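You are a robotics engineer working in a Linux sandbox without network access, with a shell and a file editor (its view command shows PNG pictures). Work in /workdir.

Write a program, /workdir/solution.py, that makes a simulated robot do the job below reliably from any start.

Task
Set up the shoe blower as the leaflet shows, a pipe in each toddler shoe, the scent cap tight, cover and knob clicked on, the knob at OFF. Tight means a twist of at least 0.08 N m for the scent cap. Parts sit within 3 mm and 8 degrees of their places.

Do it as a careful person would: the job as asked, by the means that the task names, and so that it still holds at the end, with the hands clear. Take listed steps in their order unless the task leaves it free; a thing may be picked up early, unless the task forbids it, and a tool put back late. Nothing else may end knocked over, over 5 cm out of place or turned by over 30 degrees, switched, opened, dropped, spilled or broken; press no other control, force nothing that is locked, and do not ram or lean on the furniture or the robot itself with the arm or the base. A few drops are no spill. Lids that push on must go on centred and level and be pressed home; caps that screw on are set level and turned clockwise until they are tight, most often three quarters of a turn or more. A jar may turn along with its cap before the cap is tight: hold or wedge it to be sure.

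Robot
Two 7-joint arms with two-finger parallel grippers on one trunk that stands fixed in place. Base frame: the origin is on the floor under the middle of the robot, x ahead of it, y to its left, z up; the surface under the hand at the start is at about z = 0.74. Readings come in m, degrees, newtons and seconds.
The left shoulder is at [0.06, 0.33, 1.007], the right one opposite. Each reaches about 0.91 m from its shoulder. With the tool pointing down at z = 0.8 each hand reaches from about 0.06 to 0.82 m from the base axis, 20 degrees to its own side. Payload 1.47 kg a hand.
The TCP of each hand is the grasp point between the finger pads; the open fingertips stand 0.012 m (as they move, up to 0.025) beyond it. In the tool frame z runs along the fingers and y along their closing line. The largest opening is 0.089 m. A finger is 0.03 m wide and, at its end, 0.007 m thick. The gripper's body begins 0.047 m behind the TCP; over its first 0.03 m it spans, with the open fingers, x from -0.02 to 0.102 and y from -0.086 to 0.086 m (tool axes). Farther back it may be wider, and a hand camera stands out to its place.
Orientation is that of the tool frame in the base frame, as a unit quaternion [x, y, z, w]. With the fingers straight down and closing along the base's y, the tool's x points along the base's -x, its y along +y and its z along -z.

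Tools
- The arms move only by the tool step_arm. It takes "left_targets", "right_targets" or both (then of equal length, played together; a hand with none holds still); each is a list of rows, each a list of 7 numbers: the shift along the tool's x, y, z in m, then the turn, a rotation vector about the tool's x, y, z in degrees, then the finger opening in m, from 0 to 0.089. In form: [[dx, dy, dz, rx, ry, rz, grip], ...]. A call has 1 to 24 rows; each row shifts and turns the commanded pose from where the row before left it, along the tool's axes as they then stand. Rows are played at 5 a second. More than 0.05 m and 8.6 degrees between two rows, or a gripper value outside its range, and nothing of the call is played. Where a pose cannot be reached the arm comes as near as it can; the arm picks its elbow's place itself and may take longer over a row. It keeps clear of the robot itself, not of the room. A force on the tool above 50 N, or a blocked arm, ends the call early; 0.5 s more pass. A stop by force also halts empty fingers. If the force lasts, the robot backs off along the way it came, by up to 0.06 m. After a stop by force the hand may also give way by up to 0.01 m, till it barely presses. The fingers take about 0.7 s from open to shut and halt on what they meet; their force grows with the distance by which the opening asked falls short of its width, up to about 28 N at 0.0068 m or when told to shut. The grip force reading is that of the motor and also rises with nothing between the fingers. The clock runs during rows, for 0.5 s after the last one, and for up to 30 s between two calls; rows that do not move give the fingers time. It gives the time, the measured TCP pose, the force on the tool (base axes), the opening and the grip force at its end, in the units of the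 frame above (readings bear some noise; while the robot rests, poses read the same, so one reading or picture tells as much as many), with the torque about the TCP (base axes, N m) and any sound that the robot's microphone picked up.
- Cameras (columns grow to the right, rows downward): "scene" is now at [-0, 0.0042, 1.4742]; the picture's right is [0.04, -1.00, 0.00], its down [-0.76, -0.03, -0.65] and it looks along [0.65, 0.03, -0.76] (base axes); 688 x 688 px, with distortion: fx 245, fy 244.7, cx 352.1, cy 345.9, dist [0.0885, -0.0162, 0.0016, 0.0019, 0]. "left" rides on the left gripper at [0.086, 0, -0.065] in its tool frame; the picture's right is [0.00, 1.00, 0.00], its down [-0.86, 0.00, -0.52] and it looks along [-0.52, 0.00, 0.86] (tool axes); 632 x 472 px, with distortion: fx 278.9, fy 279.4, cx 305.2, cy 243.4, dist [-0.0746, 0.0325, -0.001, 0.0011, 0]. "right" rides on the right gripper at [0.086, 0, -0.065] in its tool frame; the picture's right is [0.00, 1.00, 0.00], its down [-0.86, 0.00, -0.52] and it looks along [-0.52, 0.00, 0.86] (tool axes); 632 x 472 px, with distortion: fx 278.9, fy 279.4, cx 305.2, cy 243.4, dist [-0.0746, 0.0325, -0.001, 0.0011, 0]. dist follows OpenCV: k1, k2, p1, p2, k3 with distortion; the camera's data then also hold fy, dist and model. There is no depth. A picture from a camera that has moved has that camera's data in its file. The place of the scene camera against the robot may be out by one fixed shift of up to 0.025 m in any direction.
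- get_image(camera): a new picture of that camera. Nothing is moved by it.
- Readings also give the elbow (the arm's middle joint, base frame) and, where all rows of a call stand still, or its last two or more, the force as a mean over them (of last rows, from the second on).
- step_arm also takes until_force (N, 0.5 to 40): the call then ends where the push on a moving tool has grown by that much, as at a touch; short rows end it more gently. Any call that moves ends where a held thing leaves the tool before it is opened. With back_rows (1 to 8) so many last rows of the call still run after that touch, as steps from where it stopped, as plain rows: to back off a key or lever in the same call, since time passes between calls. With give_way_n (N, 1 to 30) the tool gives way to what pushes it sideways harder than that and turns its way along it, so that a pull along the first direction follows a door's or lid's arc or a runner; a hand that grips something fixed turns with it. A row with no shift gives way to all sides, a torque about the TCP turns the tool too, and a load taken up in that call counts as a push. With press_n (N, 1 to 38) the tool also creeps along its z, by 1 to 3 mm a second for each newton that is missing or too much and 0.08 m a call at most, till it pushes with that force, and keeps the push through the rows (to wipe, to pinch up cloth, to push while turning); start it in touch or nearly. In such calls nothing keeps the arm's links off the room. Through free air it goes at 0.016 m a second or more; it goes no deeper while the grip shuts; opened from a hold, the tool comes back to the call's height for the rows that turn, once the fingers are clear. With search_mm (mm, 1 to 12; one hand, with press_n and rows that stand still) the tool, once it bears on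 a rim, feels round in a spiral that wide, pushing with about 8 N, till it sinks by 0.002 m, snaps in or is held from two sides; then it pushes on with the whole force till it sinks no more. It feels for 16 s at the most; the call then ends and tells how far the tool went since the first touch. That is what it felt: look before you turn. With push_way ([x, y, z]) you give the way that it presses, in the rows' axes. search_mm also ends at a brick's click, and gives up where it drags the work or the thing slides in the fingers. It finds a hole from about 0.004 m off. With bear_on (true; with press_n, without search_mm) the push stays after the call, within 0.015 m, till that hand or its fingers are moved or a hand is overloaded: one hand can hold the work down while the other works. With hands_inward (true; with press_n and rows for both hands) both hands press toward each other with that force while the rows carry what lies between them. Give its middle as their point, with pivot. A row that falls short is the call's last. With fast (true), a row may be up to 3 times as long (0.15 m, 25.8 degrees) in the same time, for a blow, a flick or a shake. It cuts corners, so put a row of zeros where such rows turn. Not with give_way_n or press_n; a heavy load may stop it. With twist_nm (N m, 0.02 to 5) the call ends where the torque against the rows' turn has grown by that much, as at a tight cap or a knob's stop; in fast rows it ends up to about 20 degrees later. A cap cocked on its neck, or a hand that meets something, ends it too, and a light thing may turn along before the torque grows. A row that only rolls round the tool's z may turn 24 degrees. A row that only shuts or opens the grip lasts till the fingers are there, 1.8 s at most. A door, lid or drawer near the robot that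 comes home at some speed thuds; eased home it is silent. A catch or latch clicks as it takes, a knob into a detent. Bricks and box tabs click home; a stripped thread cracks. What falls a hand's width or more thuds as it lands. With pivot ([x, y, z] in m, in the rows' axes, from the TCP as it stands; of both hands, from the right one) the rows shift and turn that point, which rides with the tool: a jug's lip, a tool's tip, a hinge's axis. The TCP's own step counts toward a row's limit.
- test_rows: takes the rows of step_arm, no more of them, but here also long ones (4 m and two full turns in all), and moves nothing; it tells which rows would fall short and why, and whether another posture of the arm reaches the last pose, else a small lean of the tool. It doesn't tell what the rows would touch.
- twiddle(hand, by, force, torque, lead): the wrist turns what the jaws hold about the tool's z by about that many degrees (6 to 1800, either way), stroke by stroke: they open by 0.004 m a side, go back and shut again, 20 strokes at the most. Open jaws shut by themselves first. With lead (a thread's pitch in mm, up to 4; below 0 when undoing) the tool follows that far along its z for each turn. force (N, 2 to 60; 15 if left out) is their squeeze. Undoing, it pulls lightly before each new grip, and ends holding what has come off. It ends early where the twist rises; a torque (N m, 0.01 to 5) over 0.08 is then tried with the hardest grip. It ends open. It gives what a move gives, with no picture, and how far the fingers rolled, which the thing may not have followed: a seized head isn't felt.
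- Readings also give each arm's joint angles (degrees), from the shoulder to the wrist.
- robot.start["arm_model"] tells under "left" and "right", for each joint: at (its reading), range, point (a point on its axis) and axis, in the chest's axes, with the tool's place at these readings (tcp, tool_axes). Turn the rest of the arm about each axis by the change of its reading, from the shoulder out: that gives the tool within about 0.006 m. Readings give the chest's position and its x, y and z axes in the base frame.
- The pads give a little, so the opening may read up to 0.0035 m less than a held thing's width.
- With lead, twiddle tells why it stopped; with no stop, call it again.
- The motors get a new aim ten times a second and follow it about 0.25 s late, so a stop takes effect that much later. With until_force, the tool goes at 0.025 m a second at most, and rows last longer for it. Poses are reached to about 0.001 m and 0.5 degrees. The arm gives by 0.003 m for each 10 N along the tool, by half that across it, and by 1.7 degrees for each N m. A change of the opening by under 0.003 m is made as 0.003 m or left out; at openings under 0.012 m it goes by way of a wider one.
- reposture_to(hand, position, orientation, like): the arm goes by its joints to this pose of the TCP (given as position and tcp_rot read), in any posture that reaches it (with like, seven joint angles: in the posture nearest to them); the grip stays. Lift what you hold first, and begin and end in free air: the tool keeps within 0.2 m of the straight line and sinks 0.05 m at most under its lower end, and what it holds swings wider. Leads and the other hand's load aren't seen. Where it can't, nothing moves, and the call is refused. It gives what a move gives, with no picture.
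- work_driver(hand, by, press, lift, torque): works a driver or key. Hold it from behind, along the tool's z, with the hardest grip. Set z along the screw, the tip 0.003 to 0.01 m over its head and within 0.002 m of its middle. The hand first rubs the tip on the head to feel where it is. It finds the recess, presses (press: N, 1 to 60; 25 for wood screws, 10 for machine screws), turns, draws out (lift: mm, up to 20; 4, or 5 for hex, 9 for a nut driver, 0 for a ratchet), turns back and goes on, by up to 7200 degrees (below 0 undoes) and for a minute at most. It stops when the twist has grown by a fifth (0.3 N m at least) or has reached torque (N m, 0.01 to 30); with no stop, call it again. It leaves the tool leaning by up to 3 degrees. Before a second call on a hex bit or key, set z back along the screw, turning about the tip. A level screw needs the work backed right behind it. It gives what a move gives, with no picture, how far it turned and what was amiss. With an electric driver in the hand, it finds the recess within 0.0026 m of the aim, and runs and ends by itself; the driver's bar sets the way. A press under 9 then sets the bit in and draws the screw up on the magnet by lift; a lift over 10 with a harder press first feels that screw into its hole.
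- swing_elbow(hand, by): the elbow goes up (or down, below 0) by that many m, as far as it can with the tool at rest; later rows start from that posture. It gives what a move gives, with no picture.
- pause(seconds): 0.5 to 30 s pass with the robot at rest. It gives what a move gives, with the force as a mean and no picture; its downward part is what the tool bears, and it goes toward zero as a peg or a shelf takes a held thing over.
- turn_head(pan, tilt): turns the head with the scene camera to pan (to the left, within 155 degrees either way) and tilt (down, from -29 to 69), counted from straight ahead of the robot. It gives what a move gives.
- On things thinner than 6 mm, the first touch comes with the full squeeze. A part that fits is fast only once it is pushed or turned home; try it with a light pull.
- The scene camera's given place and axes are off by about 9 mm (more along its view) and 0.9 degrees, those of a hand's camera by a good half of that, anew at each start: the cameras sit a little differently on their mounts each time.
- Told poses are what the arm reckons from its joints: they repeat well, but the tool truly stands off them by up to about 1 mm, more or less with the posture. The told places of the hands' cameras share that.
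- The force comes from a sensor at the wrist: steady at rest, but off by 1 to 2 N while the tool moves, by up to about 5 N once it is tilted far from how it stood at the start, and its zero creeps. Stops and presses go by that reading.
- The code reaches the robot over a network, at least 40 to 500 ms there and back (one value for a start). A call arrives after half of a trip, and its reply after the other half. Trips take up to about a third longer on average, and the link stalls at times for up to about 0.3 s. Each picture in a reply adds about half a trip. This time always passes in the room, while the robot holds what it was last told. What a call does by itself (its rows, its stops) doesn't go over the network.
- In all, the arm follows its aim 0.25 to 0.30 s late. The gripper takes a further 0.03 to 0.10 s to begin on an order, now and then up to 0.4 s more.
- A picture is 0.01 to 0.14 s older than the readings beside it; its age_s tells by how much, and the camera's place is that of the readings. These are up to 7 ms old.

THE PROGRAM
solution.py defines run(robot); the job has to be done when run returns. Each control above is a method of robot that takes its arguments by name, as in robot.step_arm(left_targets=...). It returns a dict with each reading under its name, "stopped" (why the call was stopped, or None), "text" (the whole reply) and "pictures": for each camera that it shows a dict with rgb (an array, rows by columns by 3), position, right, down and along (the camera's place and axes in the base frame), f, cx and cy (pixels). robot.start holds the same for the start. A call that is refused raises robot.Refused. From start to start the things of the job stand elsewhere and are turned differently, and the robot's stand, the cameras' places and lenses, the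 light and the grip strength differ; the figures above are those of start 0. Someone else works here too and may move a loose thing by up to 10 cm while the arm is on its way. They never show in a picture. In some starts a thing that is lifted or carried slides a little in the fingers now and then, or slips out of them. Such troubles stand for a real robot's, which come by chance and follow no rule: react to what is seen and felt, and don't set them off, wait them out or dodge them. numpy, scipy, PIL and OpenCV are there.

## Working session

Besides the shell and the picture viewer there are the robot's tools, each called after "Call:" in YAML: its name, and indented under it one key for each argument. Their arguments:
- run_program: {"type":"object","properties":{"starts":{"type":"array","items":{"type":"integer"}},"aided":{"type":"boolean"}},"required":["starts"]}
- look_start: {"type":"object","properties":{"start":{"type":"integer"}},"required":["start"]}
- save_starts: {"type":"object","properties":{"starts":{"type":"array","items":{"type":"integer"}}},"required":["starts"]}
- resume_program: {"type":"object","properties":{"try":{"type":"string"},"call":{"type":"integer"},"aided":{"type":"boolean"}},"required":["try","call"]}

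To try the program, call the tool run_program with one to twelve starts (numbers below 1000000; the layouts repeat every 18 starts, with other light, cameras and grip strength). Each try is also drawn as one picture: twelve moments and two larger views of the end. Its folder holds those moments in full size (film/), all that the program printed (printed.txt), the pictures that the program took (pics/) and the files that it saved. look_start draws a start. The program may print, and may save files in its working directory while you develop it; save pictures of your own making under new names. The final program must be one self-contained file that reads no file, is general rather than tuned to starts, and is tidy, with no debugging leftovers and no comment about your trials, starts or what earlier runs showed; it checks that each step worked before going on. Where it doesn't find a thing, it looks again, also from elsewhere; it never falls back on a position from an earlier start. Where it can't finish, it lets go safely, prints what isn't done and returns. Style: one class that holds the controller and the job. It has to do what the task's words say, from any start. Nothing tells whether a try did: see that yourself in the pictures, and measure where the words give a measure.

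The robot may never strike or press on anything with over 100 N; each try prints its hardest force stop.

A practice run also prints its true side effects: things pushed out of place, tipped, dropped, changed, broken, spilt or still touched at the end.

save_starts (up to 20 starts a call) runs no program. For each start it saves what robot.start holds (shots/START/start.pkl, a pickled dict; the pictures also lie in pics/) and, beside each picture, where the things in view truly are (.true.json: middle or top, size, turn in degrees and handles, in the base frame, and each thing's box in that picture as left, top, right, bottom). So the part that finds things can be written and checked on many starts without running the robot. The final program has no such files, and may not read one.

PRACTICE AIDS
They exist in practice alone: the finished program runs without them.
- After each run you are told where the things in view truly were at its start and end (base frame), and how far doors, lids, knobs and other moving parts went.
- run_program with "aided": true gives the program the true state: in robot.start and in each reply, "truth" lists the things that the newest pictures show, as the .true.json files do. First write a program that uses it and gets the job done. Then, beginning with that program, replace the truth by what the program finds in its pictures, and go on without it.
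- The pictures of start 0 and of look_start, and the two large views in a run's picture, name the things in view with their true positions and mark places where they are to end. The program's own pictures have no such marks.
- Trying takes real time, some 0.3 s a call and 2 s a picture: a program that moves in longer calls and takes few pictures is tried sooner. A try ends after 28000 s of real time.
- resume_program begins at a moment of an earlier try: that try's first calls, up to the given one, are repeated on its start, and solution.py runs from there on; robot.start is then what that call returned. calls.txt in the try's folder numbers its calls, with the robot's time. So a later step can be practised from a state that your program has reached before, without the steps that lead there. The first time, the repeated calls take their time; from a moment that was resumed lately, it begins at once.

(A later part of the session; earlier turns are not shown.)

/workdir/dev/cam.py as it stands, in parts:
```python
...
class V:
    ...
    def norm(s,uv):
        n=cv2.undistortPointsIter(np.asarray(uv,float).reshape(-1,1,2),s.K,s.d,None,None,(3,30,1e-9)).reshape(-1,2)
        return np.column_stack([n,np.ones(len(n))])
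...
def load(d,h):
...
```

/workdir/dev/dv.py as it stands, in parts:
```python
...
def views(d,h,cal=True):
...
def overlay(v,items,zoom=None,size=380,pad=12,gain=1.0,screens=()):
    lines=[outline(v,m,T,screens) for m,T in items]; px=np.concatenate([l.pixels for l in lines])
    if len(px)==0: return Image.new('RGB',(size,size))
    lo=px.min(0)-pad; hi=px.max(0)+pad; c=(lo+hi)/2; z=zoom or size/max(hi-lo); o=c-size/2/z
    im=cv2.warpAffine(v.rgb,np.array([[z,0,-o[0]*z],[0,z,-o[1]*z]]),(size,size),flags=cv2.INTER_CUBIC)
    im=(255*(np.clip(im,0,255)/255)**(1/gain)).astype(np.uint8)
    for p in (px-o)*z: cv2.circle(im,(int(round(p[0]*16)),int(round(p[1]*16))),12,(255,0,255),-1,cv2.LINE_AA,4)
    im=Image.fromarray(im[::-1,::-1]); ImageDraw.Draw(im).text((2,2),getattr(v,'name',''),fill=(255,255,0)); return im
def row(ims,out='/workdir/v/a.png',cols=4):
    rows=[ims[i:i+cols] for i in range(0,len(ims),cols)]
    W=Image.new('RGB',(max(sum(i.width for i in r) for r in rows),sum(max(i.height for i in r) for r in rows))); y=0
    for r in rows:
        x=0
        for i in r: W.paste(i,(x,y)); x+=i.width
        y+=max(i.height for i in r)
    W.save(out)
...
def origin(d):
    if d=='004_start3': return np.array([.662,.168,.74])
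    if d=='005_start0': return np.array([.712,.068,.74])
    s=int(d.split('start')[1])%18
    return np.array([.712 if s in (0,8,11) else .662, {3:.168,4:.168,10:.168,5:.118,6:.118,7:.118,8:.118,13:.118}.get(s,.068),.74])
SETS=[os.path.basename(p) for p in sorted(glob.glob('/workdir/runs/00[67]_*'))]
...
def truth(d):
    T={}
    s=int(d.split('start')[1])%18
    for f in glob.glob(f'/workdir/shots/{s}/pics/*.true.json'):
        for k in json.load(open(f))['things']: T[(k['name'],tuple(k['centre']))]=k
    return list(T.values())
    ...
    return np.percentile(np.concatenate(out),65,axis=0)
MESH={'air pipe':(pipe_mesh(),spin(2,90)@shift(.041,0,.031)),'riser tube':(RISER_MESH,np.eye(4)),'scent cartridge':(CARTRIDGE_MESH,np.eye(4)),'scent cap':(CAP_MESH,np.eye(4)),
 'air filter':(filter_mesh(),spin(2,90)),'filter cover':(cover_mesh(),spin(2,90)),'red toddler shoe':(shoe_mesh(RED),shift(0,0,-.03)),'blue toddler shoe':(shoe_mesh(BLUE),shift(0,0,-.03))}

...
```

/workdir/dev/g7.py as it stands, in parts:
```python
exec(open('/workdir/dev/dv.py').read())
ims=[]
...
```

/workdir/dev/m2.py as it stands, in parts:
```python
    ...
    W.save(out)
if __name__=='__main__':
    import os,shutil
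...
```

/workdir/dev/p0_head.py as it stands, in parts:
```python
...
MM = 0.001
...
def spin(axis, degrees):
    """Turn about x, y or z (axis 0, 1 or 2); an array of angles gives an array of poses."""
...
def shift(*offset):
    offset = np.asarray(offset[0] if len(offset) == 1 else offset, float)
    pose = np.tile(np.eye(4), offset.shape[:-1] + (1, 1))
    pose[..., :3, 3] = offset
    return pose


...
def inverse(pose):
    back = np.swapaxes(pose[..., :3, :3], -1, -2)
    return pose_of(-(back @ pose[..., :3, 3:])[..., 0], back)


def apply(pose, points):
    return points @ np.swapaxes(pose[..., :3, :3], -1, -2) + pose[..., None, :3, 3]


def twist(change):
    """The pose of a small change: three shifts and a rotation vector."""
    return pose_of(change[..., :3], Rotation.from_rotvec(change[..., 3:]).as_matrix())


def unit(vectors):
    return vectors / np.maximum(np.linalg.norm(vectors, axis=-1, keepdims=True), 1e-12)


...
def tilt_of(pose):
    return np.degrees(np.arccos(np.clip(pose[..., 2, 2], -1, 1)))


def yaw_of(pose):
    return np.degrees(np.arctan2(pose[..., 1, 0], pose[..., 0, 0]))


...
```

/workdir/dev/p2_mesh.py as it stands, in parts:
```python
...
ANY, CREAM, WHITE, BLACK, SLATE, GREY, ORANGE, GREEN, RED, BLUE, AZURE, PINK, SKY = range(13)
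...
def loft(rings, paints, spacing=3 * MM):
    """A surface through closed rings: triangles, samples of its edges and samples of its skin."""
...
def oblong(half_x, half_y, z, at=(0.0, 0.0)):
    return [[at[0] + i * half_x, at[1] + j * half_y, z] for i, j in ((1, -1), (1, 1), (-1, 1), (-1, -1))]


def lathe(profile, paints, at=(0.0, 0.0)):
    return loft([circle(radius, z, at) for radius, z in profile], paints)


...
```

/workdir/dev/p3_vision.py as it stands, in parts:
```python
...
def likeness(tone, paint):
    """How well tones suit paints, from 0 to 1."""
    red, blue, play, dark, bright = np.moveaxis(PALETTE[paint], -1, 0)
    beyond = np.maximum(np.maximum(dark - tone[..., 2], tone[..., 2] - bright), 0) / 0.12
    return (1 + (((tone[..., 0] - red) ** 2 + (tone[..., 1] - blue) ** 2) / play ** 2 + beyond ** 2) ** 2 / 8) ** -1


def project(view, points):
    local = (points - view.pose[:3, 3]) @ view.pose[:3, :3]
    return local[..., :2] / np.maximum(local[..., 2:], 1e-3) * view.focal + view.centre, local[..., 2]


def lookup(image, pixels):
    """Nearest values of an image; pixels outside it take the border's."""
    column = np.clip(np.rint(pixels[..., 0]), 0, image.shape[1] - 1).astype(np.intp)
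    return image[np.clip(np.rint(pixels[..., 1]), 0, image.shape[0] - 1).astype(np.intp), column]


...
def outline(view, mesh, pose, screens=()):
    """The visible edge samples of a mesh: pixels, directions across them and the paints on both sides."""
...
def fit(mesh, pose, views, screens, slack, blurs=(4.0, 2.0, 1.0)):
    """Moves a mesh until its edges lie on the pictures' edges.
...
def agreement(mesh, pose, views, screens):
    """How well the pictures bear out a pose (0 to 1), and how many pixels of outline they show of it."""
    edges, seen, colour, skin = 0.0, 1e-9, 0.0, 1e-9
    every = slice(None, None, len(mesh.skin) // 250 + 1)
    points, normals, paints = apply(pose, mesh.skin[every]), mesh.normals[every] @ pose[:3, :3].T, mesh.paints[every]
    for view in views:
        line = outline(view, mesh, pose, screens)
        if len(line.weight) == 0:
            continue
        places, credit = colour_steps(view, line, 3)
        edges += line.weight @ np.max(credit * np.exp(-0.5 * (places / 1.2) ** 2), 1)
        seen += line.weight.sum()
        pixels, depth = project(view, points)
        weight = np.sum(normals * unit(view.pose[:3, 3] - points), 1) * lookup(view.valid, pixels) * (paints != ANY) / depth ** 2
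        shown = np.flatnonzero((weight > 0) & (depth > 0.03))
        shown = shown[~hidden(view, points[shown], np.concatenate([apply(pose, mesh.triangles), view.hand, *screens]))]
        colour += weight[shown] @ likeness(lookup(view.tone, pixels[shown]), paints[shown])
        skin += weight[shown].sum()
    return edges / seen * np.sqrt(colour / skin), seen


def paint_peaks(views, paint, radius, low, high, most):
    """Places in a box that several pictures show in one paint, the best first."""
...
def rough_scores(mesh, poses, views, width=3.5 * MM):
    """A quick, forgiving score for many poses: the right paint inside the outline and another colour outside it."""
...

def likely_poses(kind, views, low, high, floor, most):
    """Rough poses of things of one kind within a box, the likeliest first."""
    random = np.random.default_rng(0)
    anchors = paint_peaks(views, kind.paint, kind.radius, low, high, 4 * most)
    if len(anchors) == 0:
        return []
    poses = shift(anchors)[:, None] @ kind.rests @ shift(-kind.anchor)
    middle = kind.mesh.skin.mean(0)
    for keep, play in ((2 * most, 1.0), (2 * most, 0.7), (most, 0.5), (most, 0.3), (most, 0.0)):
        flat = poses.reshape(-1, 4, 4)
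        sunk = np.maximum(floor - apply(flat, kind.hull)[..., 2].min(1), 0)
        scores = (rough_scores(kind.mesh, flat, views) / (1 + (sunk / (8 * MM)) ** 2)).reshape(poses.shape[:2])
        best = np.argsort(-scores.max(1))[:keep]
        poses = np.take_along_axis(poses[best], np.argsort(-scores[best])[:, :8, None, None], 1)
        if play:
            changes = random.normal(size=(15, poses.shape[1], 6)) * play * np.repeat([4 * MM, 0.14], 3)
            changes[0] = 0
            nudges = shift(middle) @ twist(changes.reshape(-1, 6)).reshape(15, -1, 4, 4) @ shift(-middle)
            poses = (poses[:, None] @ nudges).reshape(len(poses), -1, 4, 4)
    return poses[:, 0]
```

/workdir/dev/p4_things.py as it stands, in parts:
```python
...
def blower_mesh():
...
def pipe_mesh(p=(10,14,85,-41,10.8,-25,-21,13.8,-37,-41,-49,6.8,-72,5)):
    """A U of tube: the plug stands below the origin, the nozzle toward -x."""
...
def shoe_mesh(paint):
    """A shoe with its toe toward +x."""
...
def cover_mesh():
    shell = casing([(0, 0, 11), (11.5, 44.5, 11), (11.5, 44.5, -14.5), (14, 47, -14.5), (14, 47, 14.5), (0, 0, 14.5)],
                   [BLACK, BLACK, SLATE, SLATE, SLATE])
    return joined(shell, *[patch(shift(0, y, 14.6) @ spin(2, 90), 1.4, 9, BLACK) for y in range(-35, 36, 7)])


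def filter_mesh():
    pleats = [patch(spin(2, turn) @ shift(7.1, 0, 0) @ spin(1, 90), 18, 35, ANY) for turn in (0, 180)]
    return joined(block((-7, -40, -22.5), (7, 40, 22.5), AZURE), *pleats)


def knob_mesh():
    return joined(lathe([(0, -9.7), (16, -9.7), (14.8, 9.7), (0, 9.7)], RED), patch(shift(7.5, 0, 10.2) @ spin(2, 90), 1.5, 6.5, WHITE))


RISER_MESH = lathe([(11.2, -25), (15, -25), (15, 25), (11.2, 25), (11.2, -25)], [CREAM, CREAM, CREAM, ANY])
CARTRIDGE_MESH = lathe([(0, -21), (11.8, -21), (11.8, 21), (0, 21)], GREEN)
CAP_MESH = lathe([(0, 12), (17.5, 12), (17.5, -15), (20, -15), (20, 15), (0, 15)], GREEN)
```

View /workdir/v/a.png

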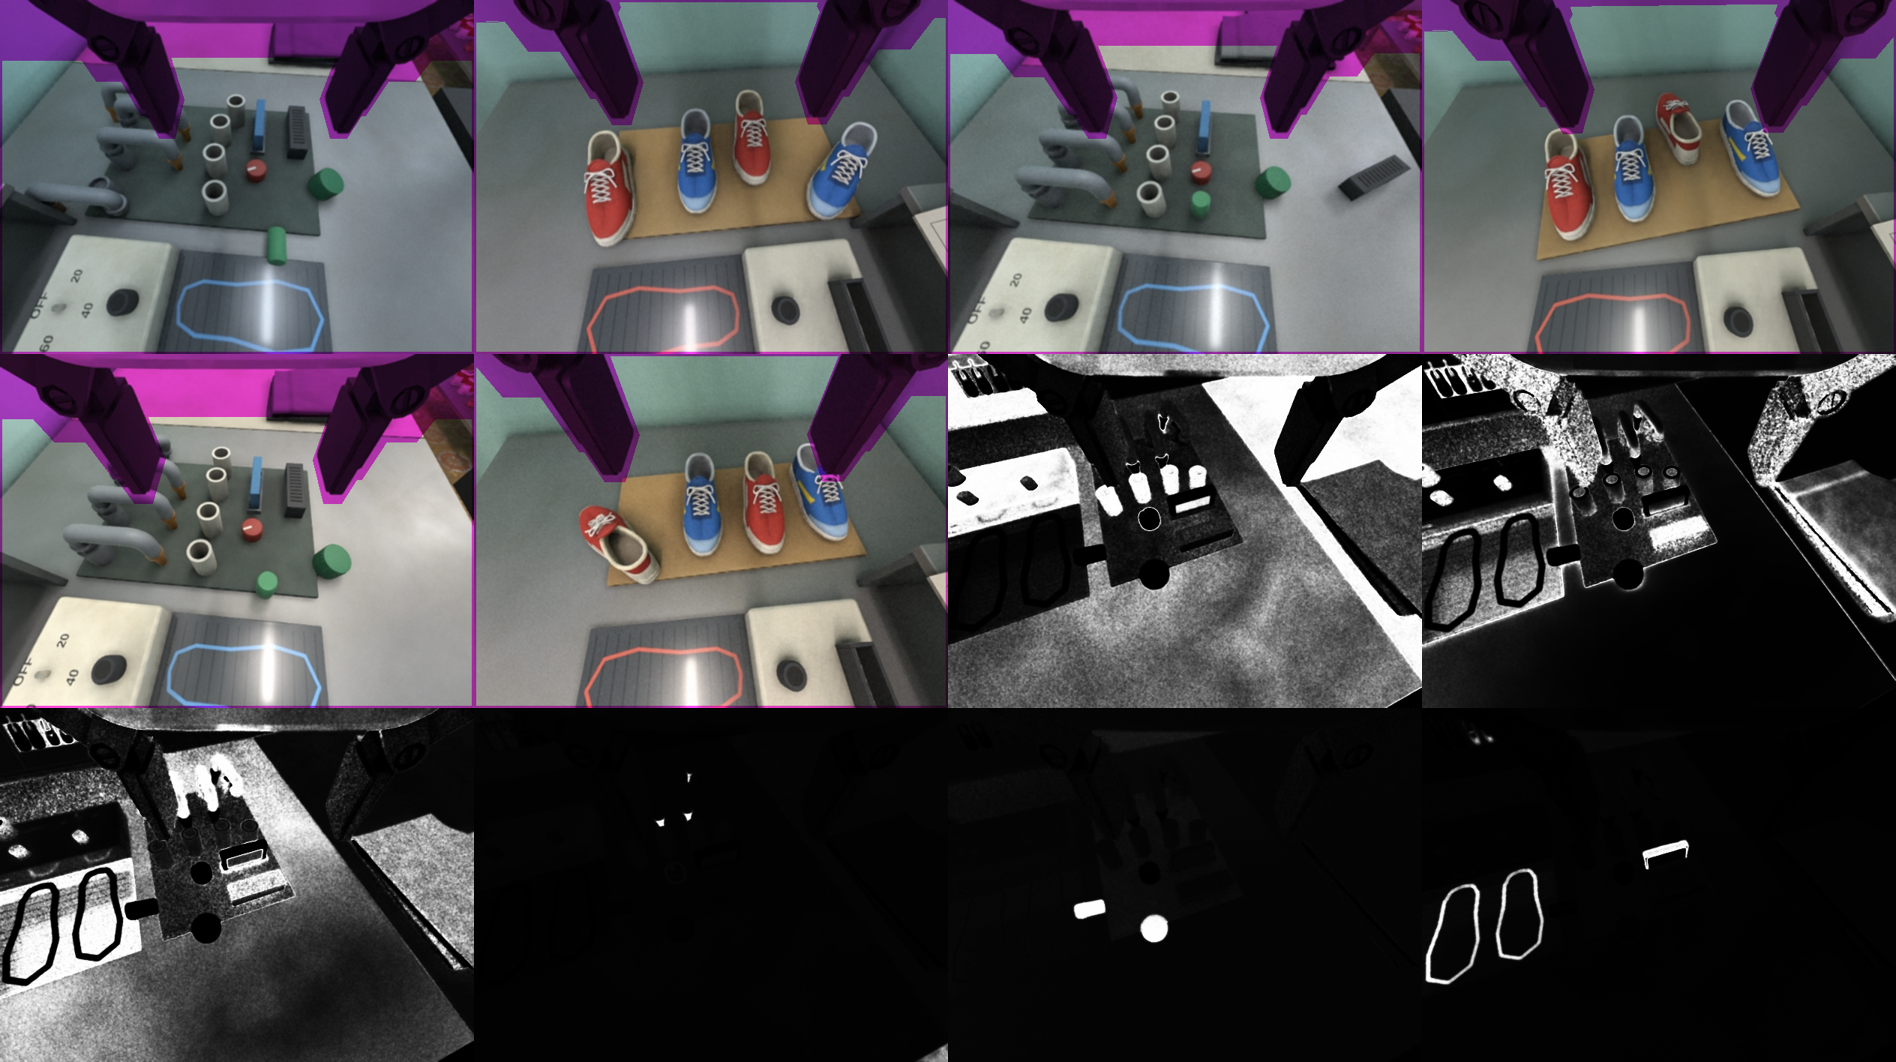

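```bash
cd /workdir; python3 - <<'E'
s=open('dev/p4_things.py').read()
a=s.index('def filter_mesh'); b=s.index('def knob_mesh')
s=s[:a]+'''def filter_mesh():
    profile = ((0, 18, -7), (35, 18, -7), (40, 22.5, -7), (40, 22.5, 7), (35, 18, 7), (0, 18, 7))
    return loft([np.roll(oblong(*ring), 1, 1) for ring in profile], [WHITE, AZURE, AZURE, AZURE, WHITE])


'''+s[b:]
s+='''

def make_kind(name, mesh, count, paint, anchor, radius, leans, period=360):
    """anchor is a point amid the paint that the part is sought by; leans are turns about x and y that it may rest at."""
    rests = np.concatenate([spin(2, np.arange(0, period, 15)) @ spin(0, x) @ spin(1, y) for x, y in leans])
    corners = mesh.triangles.reshape(-1, 3)
    ways = np.array([way for way in product((-1, -0.4, 0, 0.4, 1), repeat=3) if any(way)])
    return Record(name=name, mesh=mesh, count=count, paint=paint, anchor=np.multiply(anchor, MM), radius=radius * MM, rests=rests,
                  hull=corners[np.unique(np.argmax(corners @ ways.T, 0))])


ROLLS = ((0, 0), (90, 0), (-90, 0), (180, 0))
CARTRIDGE = make_kind("cartridge", CARTRIDGE_MESH, 1, GREEN, (0, 0, 0), 12, ROLLS[:2], 180)
FILTER = make_kind("filter", filter_mesh(), 1, AZURE, (0, 0, 12), 12, ((0, 0), (90, 0), (0, 90), (0, -90)), 180)
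KNOB = make_kind("knob", knob_mesh(), 1, RED, (0, 0, 0), 12, ROLLS[:2])
CAP = make_kind("cap", CAP_MESH, 1, GREEN, (0, 0, 0), 18, ROLLS[:2])
COVER = make_kind("cover", cover_mesh(), 1, SLATE, (0, 0, 0), 16, ((0, 0), (0, 90), (0, -90), (0, 180)), 180)
RISER = make_kind("riser", RISER_MESH, 4, CREAM, (0, 0, 0), 15, ROLLS[:2], 180)
RED_SHOE, BLUE_SHOE = (make_kind(name, shoe_mesh(paint), 2, paint, (15, 0, 27), 28, ROLLS[:3])
                       for name, paint in (("red shoe", RED), ("blue shoe", BLUE)))
PIPE = make_kind("pipe", pipe_mesh(), 4, ORANGE, (-85, 0, -52), 9, list(product((0, -30, 30, -60, 60, -90, 90), (0, 20, -20))))
'''
open('dev/p4_things.py','w').write(s)
E
cat > dev/g8.py <<'E'
exec(open('/workdir/dev/dv.py').read())
NAME={'cartridge':'scent cartridge','filter':'air filter','cap':'scent cap','cover':'filter cover','riser':'riser tube','red shoe':'red toddler shoe','blue shoe':'blue toddler shoe','pipe':'air pipe','knob':'knob'}
B=blower_mesh()
def detect(d,verbose=False):
    V=views(d,'L')+views(d,'R'); o=origin(d); found=[]; T=truth(d); scr_=[B.triangles+o]; txt=''
    for kind in (RED_SHOE,BLUE_SHOE,RISER,FILTER,CAP,CARTRIDGE,KNOB,PIPE,COVER):
        t=time.time()
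        lo,hi=((-.3,.2,0),(.26,.56,.07)) if 'shoe' in kind.name else ((-.46,-.6,0),(.22,-.16,.07))
        W=[v for v in V if v.side==('left' if 'shoe' in kind.name else 'right')]
        P=likely_poses(kind,W,o+lo,o+hi,o[2],kind.count+3); t1=time.time()-t
        R=[]
        for p in P:
            p=fit(kind.mesh,p,W,scr_,np.repeat([.008,.2],3)); R.append((*agreement(kind.mesh,p,W,scr_),p))
        R.sort(key=lambda r:-r[0]); n=0; txt+=' | %s'%kind.name
        for sc,seen_,p in R:
            sk=apply(p,kind.mesh.skin[::7])
            if any(np.mean(cKDTree(apply(q,k.mesh.skin)).query(sk)[0]<.004)>.25 for k,q in found): continue
            c=apply(p,inverse(MESH[NAME[kind.name]][1])[None,:3,3])[0] if kind is not KNOB else p[:3,3]
            tt=[k for k in T if k['name']==NAME[kind.name]]; k=min(tt,key=lambda k:np.linalg.norm(c-k['centre'])) if tt else None
            if n>=kind.count: txt+=' (%.2f)'%sc; break
            n+=1; found.append((kind,p)); scr_.append(apply(p,kind.mesh.triangles))
            txt+=' %.2f'%sc+(':%.1f/%.0f'%(1000*np.linalg.norm(c-k['centre']),min(abs(tilt_of(p)-k['tilt']),abs(180-tilt_of(p)-k['tilt']) if kind in (RISER,CARTRIDGE,FILTER) else 999)) if k else ':%s t%d'%(((c-o)*1000).round(),tilt_of(p)))
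        if verbose: print(kind.name,'%.1f %.1f'%(t1,time.time()-t))
    print(d[4:],txt); return V,found
if __name__=='__main__':
  R={}
  for d in (sys.argv[1:] or SETS): V,R[d]=detect(d,len(sys.argv)>1); R[d]=[(k.name,p) for k,p in R[d]]
  pickle.dump(R,open('/workdir/dev/found.pkl','wb'))
E
sed -i 's/if kind in (RISER,CARTRIDGE,FILTER)/if kind.name in ("riser","cartridge","filter")/' dev/g8.py; export OMP_NUM_THREADS=1; time python3 dev/g8.py 006_start7
```

```text
red shoe 0.5 0.7
blue shoe 0.5 0.8
riser 0.6 0.9
filter 0.7 0.9
cap 0.3 0.4
cartridge 0.2 0.4
knob 0.2 0.4
pipe 2.2 2.6
cover 0.8 1.1
start7  | red shoe 0.28:6.9/3 0.15:23.4/6 (0.15) | blue shoe 0.40:3.5/3 0.15:56.7/109 (0.10) | riser 0.91:194.6/88 0.74:0.9/0 0.73:0.8/1 0.68:1.1/1 (0.65) | filter 0.44:1.8/2 (0.12) | cap 0.32:2.1/75 (0.17) | cartridge 0.38:16.6/52 | knob 0.32:[-123. -331.   21.] t72 (0.10) | pipe 0.56:1.0/0 0.52:0.8/1 0.25:41.0/46 0.23:57.5/88 (0.22) | cover 0.23:22.9/106 (0.20)
real	0m8.754s
user	0m8.588s
sys	0m0.188s
```

```bash
cd /workdir; cat > dev/g9.py <<'E'
exec(open('/workdir/dev/dv.py').read())
d='006_start7'; V=views(d,'L')+views(d,'R'); o=origin(d)
K={'scent cartridge':CARTRIDGE,'air filter':FILTER,'scent cap':CAP,'filter cover':COVER,'riser tube':RISER,'red toddler shoe':RED_SHOE,'blue toddler shoe':BLUE_SHOE,'air pipe':PIPE}
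for k in truth(d):
    if k['tilt']: continue
    kind=K[k['name']]; p=shift(k['centre'])@spin(2,k['yaw'])@MESH[k['name']][1]; W=[v for v in V if v.side==('left' if 'shoe' in kind.name else 'right')]
    s=[0,0]
    for v in W:
        l=outline(v,kind.mesh,p)
        for i,sg in enumerate((1,-1)): s[i]+=np.sum(likeness(lookup(v.tone,l.pixels+sg*2*l.across),l.coats[:,0])*likeness(lookup(v.tone,l.pixels-sg*2*l.across),l.coats[:,1]))
    print(kind.name,np.array(agreement(kind.mesh,p,W,[])),rough_scores(kind.mesh,p[None],W),np.array(s))
E
python3 dev/g9.py
```

```text
riser [  0.66 650.61] [0.44] [350.66 160.8 ]
riser [  0.67 628.51] [0.38] [369.89 192.18]
pipe [  0.49 963.15] [0.3] [453.05 280.04]
riser [  0.62 620.12] [0.33] [355.33 178.36]
pipe [  0.52 929.21] [0.32] [489.57 304.18]
riser [  0.52 622.59] [0.27] [312.53 182.85]
filter [   0.37 1301.83] [0.28] [320.95  53.24]
red shoe [   0.44 2273.61] [0.28] [506.05 211.02]
red shoe [   0.43 2028.66] [0.26] [483.43 173.25]
blue shoe [   0.38 1953.62] [0.22] [420.79 141.82]
blue shoe [   0.36 1948.99] [0.21] [496.38 248.87]
cover [   0.46 3120.09] [0.16] [872.86 590.71]
```

```bash
cd /workdir; cat > dev/g9.py <<'E'
exec(open('/workdir/dev/dv.py').read())
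d='006_start7'; V=views(d,'L')+views(d,'R'); o=origin(d)
for kind in (CAP,RED_SHOE,COVER,KNOB):
    lo,hi=((-.3,.2,0),(.26,.56,.07)) if 'shoe' in kind.name else ((-.46,-.6,0),(.22,-.16,.07))
    W=[v for v in V if v.side==('left' if 'shoe' in kind.name else 'right')]
    print(kind.name,((paint_peaks(W,kind.paint,kind.radius,o+lo,o+hi,8)-o)*1000).round().tolist())
    P=likely_poses(kind,W,o+lo,o+hi,o[2],3)
    for p,s in zip(P,rough_scores(kind.mesh,P,W)): print('  ',(p[:3,3]-o)*1000,tilt_of(p).round(),yaw_of(p).round(),s.round(2))
E
python3 dev/g9.py
```

```text
cap [[-225.0, -315.0, 25.0], [-150.0, -220.0, 15.0], [-180.0, -240.0, 70.0], [-195.0, -360.0, 70.0], [-195.0, -280.0, 70.0]]
   [-221.87 -314.73   21.  ] 91.0 46.0 0.34
   [-158.86 -223.8    17.65] 11.0 -102.0 0.15
   [-193.01 -277.3    80.54] 78.0 41.0 0.09
red shoe [[0.0, 335.0, 35.0], [-190.0, 265.0, 30.0], [25.0, 370.0, 0.0], [-195.0, 320.0, 70.0], [30.0, 445.0, 0.0]]
   [  5.71 359.18  14.82] 2.0 -91.0 0.23
   [-195.01  283.77    7.73] 3.0 -80.0 0.21
   [-154.76  308.29   69.6 ] 104.0 102.0 0.16
cover [[-185.0, -440.0, 30.0], [-185.0, -380.0, 35.0], [60.0, -230.0, 20.0], [115.0, -225.0, 15.0], [-35.0, -200.0, 0.0], [-460.0, -495.0, 45.0], [110.0, -175.0, 40.0], [-205.0, -195.0, 0.0]]
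   [-366.18 -606.02   56.53] 100.0 -45.0 0.21
   [-185.8  -426.74   25.2 ] 94.0 153.0 0.21
   [ 111.32 -186.11   49.9 ] 171.0 -2.0 0.17
knob [[-125.0, -330.0, 20.0], [-150.0, -330.0, 60.0], [-125.0, -300.0, 70.0], [-110.0, -370.0, 70.0]]
   [-120.77 -330.14   20.63] 78.0 -81.0 0.43
   [-146.26 -331.76   57.56] 87.0 28.0 0.12
   [-119.72 -299.93   69.36] 85.0 -79.0 0.08
```

```bash
cd /workdir; python3 - <<'E'
s=open('dev/p3_vision.py').read()
a=s.index('def likely_poses')
s=s[:a]+'''def likely_poses(kind, views, low, high, floor, most):
    """Rough poses of things of one kind within a box, the likeliest first."""
    random = np.random.default_rng(0)
    anchors = paint_peaks(views, kind.paint, kind.radius, low, high, 2 * most + 6)
    if len(anchors) == 0:
        return []
    poses = np.concatenate(shift(anchors)[:, None, None] @ kind.rests)
    middle = kind.mesh.skin.mean(0)
    for keep, play in ((8, 1.0), (6, 0.7), (5, 0.5), (4, 0.3), (4, 0.0)):
        flat = poses.reshape(-1, 4, 4)
        height = apply(flat, kind.hull)[..., 2].min(1) - floor
        upheld = np.where(height < 0, 1 / (1 + (height / (10 * MM)) ** 2), np.interp(height, [10 * MM, 25 * MM], [1, 0.7]))
        scores = (rough_scores(kind.mesh, flat, views) * upheld).reshape(poses.shape[:2])
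        best = np.argsort(-scores.max(1))[:keep * (most + 1)]
        poses = np.take_along_axis(poses[best], np.argsort(-scores[best])[:, :4, None, None], 1)
        if play:
            changes = random.normal(size=(64, 6)) * play * np.repeat([4 * MM, 0.12], 3)
            changes[:4] = 0
            poses = np.tile(poses, (1, 16, 1, 1)) @ shift(middle) @ twist(changes) @ shift(-middle)
    return poses[:, 0]
'''
open('dev/p3_vision.py','w').write(s)
s=open('dev/p4_things.py').read()
a=s.index('def make_kind')
s=s[:a]+'''def make_kind(name, mesh, count, paint, anchors, radius, leans, period=360):
    """anchors are points amid the paint that the part is sought by; leans are turns about x and y that it may rest at."""
    rests = np.array([np.concatenate(spin(2, np.arange(0, period, 15))[:, None] @ spin(0, x) @ spin(1, y) @ shift(np.multiply(anchors, -MM)))
                      for x, y in leans])
    corners = mesh.triangles.reshape(-1, 3)
    ways = np.array([way for way in product((-1, -0.4, 0, 0.4, 1), repeat=3) if any(way)])
    return Record(name=name, mesh=mesh, count=count, paint=paint, radius=radius * MM, rests=rests,
                  hull=corners[np.unique(np.argmax(corners @ ways.T, 0))])


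ROLLS = ((0, 0), (90, 0), (-90, 0))
AXIS = [(0, 0, z) for z in (-8, 0, 8)]
CARTRIDGE = make_kind("cartridge", CARTRIDGE_MESH, 1, GREEN, AXIS, 12, ROLLS[:2], 180)
FILTER = make_kind("filter", filter_mesh(), 1, AZURE, [(0, y, 14) for y in range(-32, 33, 16)], 12, ((0, 0), (0, 90), (0, -90)), 180)
KNOB = make_kind("knob", knob_mesh(), 1, RED, [(0, 0, 0)], 12, (*ROLLS[:2], (180, 0)))
CAP = make_kind("cap", CAP_MESH, 1, GREEN, [(0, 0, 0)], 18, (*ROLLS[:2], (180, 0)))
COVER = make_kind("cover", cover_mesh(), 1, SLATE, [(0, y, 0) for y in range(-32, 33, 16)], 16, ((0, 0), (0, 90), (0, -90), (0, 180)), 180)
RISER = make_kind("riser", RISER_MESH, 4, CREAM, AXIS, 15, ROLLS[:2], 180)
RED_SHOE, BLUE_SHOE = (make_kind(name, shoe_mesh(paint), 2, paint, [(x, 0, 27) for x in (0, 15, 30, 45)], 28, ROLLS)
                       for name, paint in (("red shoe", RED), ("blue shoe", BLUE)))
PIPE = make_kind("pipe", pipe_mesh(), 4, ORANGE, [(-85, 0, -52)], 9, list(product((0, -30, 30, -60, 60, -90, 90), (0, 20, -20))))
'''
open('dev/p4_things.py','w').write(s)
E
sed -i 's/o\[2\],kind.count+3)/o[2],kind.count)/' dev/g8.py; export OMP_NUM_THREADS=1; time python3 dev/g8.py 006_start7
```

```text
red shoe 0.6 1.0
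blue shoe 0.7 1.3
riser 0.8 1.6
filter 0.9 1.3
cap 0.4 0.8
cartridge 0.3 0.7
knob 0.3 0.7
pipe 2.1 3.5
cover 1.1 1.7
start7  | red shoe 0.47:0.7/0 0.44:0.9/1 (0.14) | blue shoe 0.39:2.0/1 0.39:0.8/1 (0.16) | riser 0.74:0.8/1 0.73:0.9/0 0.72:190.3/75 0.68:1.2/1 (0.61) | filter 0.44:1.8/2 (0.15) | cap 0.73:1.0/0 (0.19) | cartridge 0.62:1.3/3 (0.22) | knob 0.49:[-119. -330.   16.] t172 (0.11) | pipe 0.59:0.9/1 0.56:1.1/0 0.52:0.8/1 0.30:28.6/40 (0.25) | cover 0.49:0.9/1
real	0m12.864s
user	0m12.663s
sys	0m0.220s
```

```bash
cd /workdir; python3 - <<'E'
s=open('dev/p3_vision.py').read()
s=s.replace('return edges / seen * np.sqrt(colour / skin), seen','return edges / (seen + 60) * np.sqrt(colour / skin), seen')
s+='''

def with_mark(pose, views):
    """The knob's pose, turned so that its white mark lies along x. With no mark in sight it stands on its head."""
    pose = pose @ spin(0, 180 * (pose[2, 2] < 0))
    turns = pose @ spin(2, np.arange(0, 360, 2))[None] @ spin(0, [0, 180])[:, None]
    points = apply(turns, np.array([(x, y, 10.2) for x in range(4, 14) for y in (-1, 0, 1)]) * MM)
    pale, count = np.zeros((2,) + turns.shape[:2])
    for view in views:
        pixels, depth = project(view, points)
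        weight = lookup(view.clear, pixels) * (np.sum(turns[..., :3, 2] * unit(view.pose[:3, 3] - pose[:3, 3]), -1) > 0.3)[..., None] / depth ** 2
        pale += np.sum(weight * lookup(view.rgb[..., 1] / view.white[1], pixels), -1)
        count += weight.sum(-1)
    pale = gaussian_filter(pale / (count + 1e-9), (0, 2), mode="wrap")
    pale -= np.median(pale, 1, keepdims=True)
    return turns.reshape(-1, 4, 4)[np.argmax(pale)] if pale.max() > 0.1 else pose @ spin(0, 180)
'''
open('dev/p3_vision.py','w').write(s)
s=open('dev/p4_things.py').read()
a=s.index('def knob_mesh'); b=s.index('RISER_MESH =')
s=s[:a]+'KNOB_MESH = lathe([(0, -9.7), (16, -9.7), (14.8, 9.7), (0, 9.7)], RED)\n'+s[b:]
s=s.replace('knob_mesh(), 1, RED, [(0, 0, 0)], 12, (*ROLLS[:2], (180, 0)))','KNOB_MESH, 1, RED, [(0, 0, 0)], 12, ROLLS[:2])')
open('dev/p4_things.py','w').write(s)
s=open('dev/g8.py').read()
s=s.replace("n+=1; found","p=with_mark(p,W) if kind is KNOB else p\n            n+=1; found").replace("':%s t%d'%(((c-o)*1000).round(),tilt_of(p))","':%s t%d y%d'%(((c-o)*1000).round(),tilt_of(p),yaw_of(p))")
s=s.replace("txt+=' | %s'%kind.name","txt+='|%s'%kind.name[:3]").replace("' %.2f'%sc","' %d'%(sc*100)").replace("' (%.2f)'%sc","'(%d)'%(sc*100)")
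open('dev/g8.py','w').write(s)
E
export OMP_NUM_THREADS=1; time python3 dev/g8.py
```

```text
start1 |red 44:1.3/1 24:8.4/7(15)|blu 30:14.9/10 22:5.0/6(16)|ris 61:1.5/1 61:1.7/1 56:1.7/0 50:187.4/77(47)|fil 39:0.9/2(14)|cap 63:2.2/0(18)|car 56:1.6/1(19)|kno 50:[-117. -330.   17.] t0 y25(7)|pip 55:2.0/1 50:1.7/0 49:2.4/1 47:1.9/1(25)|cov 46:8.3/1(26)
start11 |red 48:0.9/0 44:1.0/0(16)|blu 40:1.1/1 37:0.9/0(15)|ris 73:1.6/0 71:1.6/0 69:1.7/0 67:1.6/0(45)|fil 39:2.4/2(19)|cap 63:1.5/0(17)|car 56:1.9/1(20)|kno 54:[-120. -331.   18.] t1 y24(8)|pip 60:1.4/0 54:1.5/1 53:1.2/1 28:17.1/52(22)|cov 51:1.4/1
start2 |red 51:0.9/0 45:1.0/0(11)|blu 47:0.8/1 41:1.1/1(16)|ris 68:0.8/0 66:1.0/0 64:0.8/0 61:1.1/0(56)|fil 40:0.9/2(15)|cap 63:1.0/1(14)|car 56:0.5/1(16)|kno 51:[-118. -330.   17.] t1 y25(7)|pip 55:1.3/0 53:1.9/2 52:1.1/1 34:7.5/3(25)|cov 48:8.3/0
start7 |red 45:0.7/0 43:0.9/1(13)|blu 37:2.0/1 37:0.8/1(15)|ris 67:0.8/1 66:0.9/0 61:1.2/1 57:190.3/75(52)|fil 42:1.8/2(15)|cap 65:1.0/0(16)|car 53:1.3/3(18)|kno 49:[-119. -331.   18.] t0 y25(10)|pip 55:0.9/1 52:1.1/0 48:0.8/1 28:28.6/40(23)|cov 48:0.9/1
start18 |red 44:0.9/0 44:1.1/0(15)|blu 42:0.9/1 37:1.0/0(13)|ris 66:0.8/0 64:1.0/0 62:1.0/0 61:1.0/0(47)|fil 40:1.2/2(13)|cap 63:1.6/0(17)|car 57:0.9/1(18)|kno 45:[-119. -331.   17.] t0 y24(8)|pip 50:2.0/1 49:1.2/0 44:1.1/1 39:4.0/5(25)|cov 47:1.1/1
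start21 |red 47:0.6/0 41:1.0/0(17)|blu 42:1.2/1 35:1.2/1(17)|ris 67:1.0/0 67:1.3/0 66:1.1/0 64:1.2/0(39)|fil 41:2.1/2(16)|cap 66:1.2/1(20)|car 60:0.8/3(25)|kno 53:[-120. -329.   18.] t0 y25(9)|pip 49:1.3/1 42:0.9/0 29:8.1/16 27:31.7/46(21)|cov 42:2.8/11
start23 |red 46:0.8/1 43:1.0/0(16)|blu 43:1.5/1 38:0.9/1(11)|ris 71:0.5/0 70:0.6/0 68:0.7/0 64:0.6/0(57)|fil 38:1.4/2(17)|cap 66:1.0/1(14)|car 58:0.8/2(17)|kno 52:[-120. -330.   17.] t0 y23(8)|pip 51:2.1/1 51:0.7/1 49:0.8/1 47:1.3/1(27)|cov 51:0.9/0(20)
start26 |red 45:1.2/1 42:0.9/1(16)|blu 39:1.9/1 28:14.7/11(15)|ris 75:0.9/0 73:1.0/0 71:1.1/0 68:1.3/0(50)|fil 42:0.8/2(12)|cap 53:0.7/1(12)|car 56:1.1/2(11)|kno 54:[-118. -330.   17.] t1 y24(7)|pip 52:1.5/1 52:1.2/1 49:1.2/0 36:11.4/21(23)|cov 48:1.1/1
start27 |red 46:0.3/0 39:2.0/2(18)|blu 47:0.8/1 38:0.7/1(16)|ris 66:0.9/0 64:0.8/0 62:0.7/0 60:0.5/0(58)|fil 39:0.7/2(18)|cap 61:1.2/0(18)|car 58:1.6/1|kno 56:[-119. -331.   18.] t1 y23(7)|pip 55:0.7/0 53:0.8/0 51:1.1/1 42:3.4/3(28)|cov 43:0.4/1(11)
start30 |red 51:1.7/3 32:4.1/4(16)|blu 41:2.8/0 40:1.7/0(11)|ris 73:2.0/0 71:2.0/0 68:2.4/0 65:2.2/1(57)|fil 35:2.0/1(18)|cap 55:2.3/1(16)|car 58:2.1/2(11)|kno 52:[-118. -329.   17.] t2 y24(8)|pip 49:2.3/1 46:2.0/0 36:5.1/3 34:5.7/2(26)|cov 49:1.8/1
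start31 |red 45:0.9/1 42:1.3/1(17)|blu 37:3.0/3 14:31.1/104(13)|ris 73:1.0/0 73:0.9/0 72:0.9/0 72:1.0/0(65)|fil 41:2.1/2(17)|cap 63:1.1/0(13)|car 51:1.7/1(14)|kno 51:[-120. -330.   18.] t0 y24(10)|pip 56:0.8/0 52:0.9/1 49:1.0/2 41:2.0/0(24)|cov 65:1.3/0
start32 |red 50:1.1/1 42:1.5/0(16)|blu 38:1.4/1 15:25.1/96(15)|ris 70:1.2/0 69:1.2/0 67:1.2/0 66:1.1/0(62)|fil 43:2.1/2(14)|cap 62:1.0/0(18)|car 56:1.8/0(23)|kno 55:[-118. -290.   18.] t2 y153(10)|pip 57:1.0/0 52:0.9/1 51:1.1/0 51:1.5/0(28)|cov 59:1.4/0
start33 |red 41:1.2/1 38:1.5/0(14)|blu 34:2.5/2 34:1.9/1(16)|ris 71:1.1/0 69:1.2/0 64:1.4/0 61:1.3/0(52)|fil 39:1.8/0(14)|cap 58:1.5/1(15)|car 56:1.0/1(13)|kno 50:[-119. -329.   17.] t1 y26(7)|pip 55:1.3/0 46:1.4/1 42:1.5/3 36:5.5/6(22)|cov 54:1.9/93
start35 |red 46:1.1/0 43:1.7/1(16)|blu 45:0.9/0 39:1.6/1(16)|ris 68:1.3/1 68:1.1/0 67:1.6/0 66:1.2/0(56)|fil 39:1.9/3(17)|cap 64:2.1/0(12)|car 53:1.0/1(20)|kno 53:[-119. -331.   17.] t1 y24(8)|pip 55:1.5/1 52:2.0/1 50:1.4/1 48:1.5/2(27)|cov 51:2.9/92
real	2m54.064s
user	2m52.700s
sys	0m1.616s
```

```bash
cd /workdir; cat > dev/g10.py <<'E'
exec(open('/workdir/dev/dv.py').read())
R=pickle.load(open('/workdir/dev/found.pkl','rb')); K={k.name:k for k in (RED_SHOE,BLUE_SHOE,RISER,FILTER,CAP,CARTRIDGE,KNOB,PIPE,COVER)}
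ims=[]
for a in sys.argv[1:]:
    s,name,i=a.split(':'); d=[d for d in R if d.endswith('start'+s)][0]; n,p=[(n,p) for n,p in R[d] if n.startswith(name)][int(i)]
    V=views(d,'L' if 'shoe' in n else 'R'); print(a,(p[:3,3]-origin(d))*1000)
    V.sort(key=lambda v:-outline(v,K[n].mesh,p).weight.sum())
    for v in V[:3]: ims.append(overlay(v,[(K[n].mesh,p)],size=310,gain=1.4,pad=25))
row(ims,cols=6)
E
python3 dev/g10.py 7:riser:3 7:pipe:3 11:pipe:3 21:pipe:3 33:cover:0 35:cover:0 31:blue:1 26:blue:1
```

```text
7:riser:3 [  82.46 -157.88   29.4 ]
7:pipe:3 [  94.48 -361.76   46.86]
11:pipe:3 [  85.12 -312.69   65.93]
21:pipe:3 [  94.34 -292.82   46.4 ]
33:cover:0 [-222.79 -388.63   19.33]
35:cover:0 [-390.72 -371.49   12.13]
31:blue:1 [106.5  385.18  33.59]
26:blue:1 [140.48 395.59  21.15]
```

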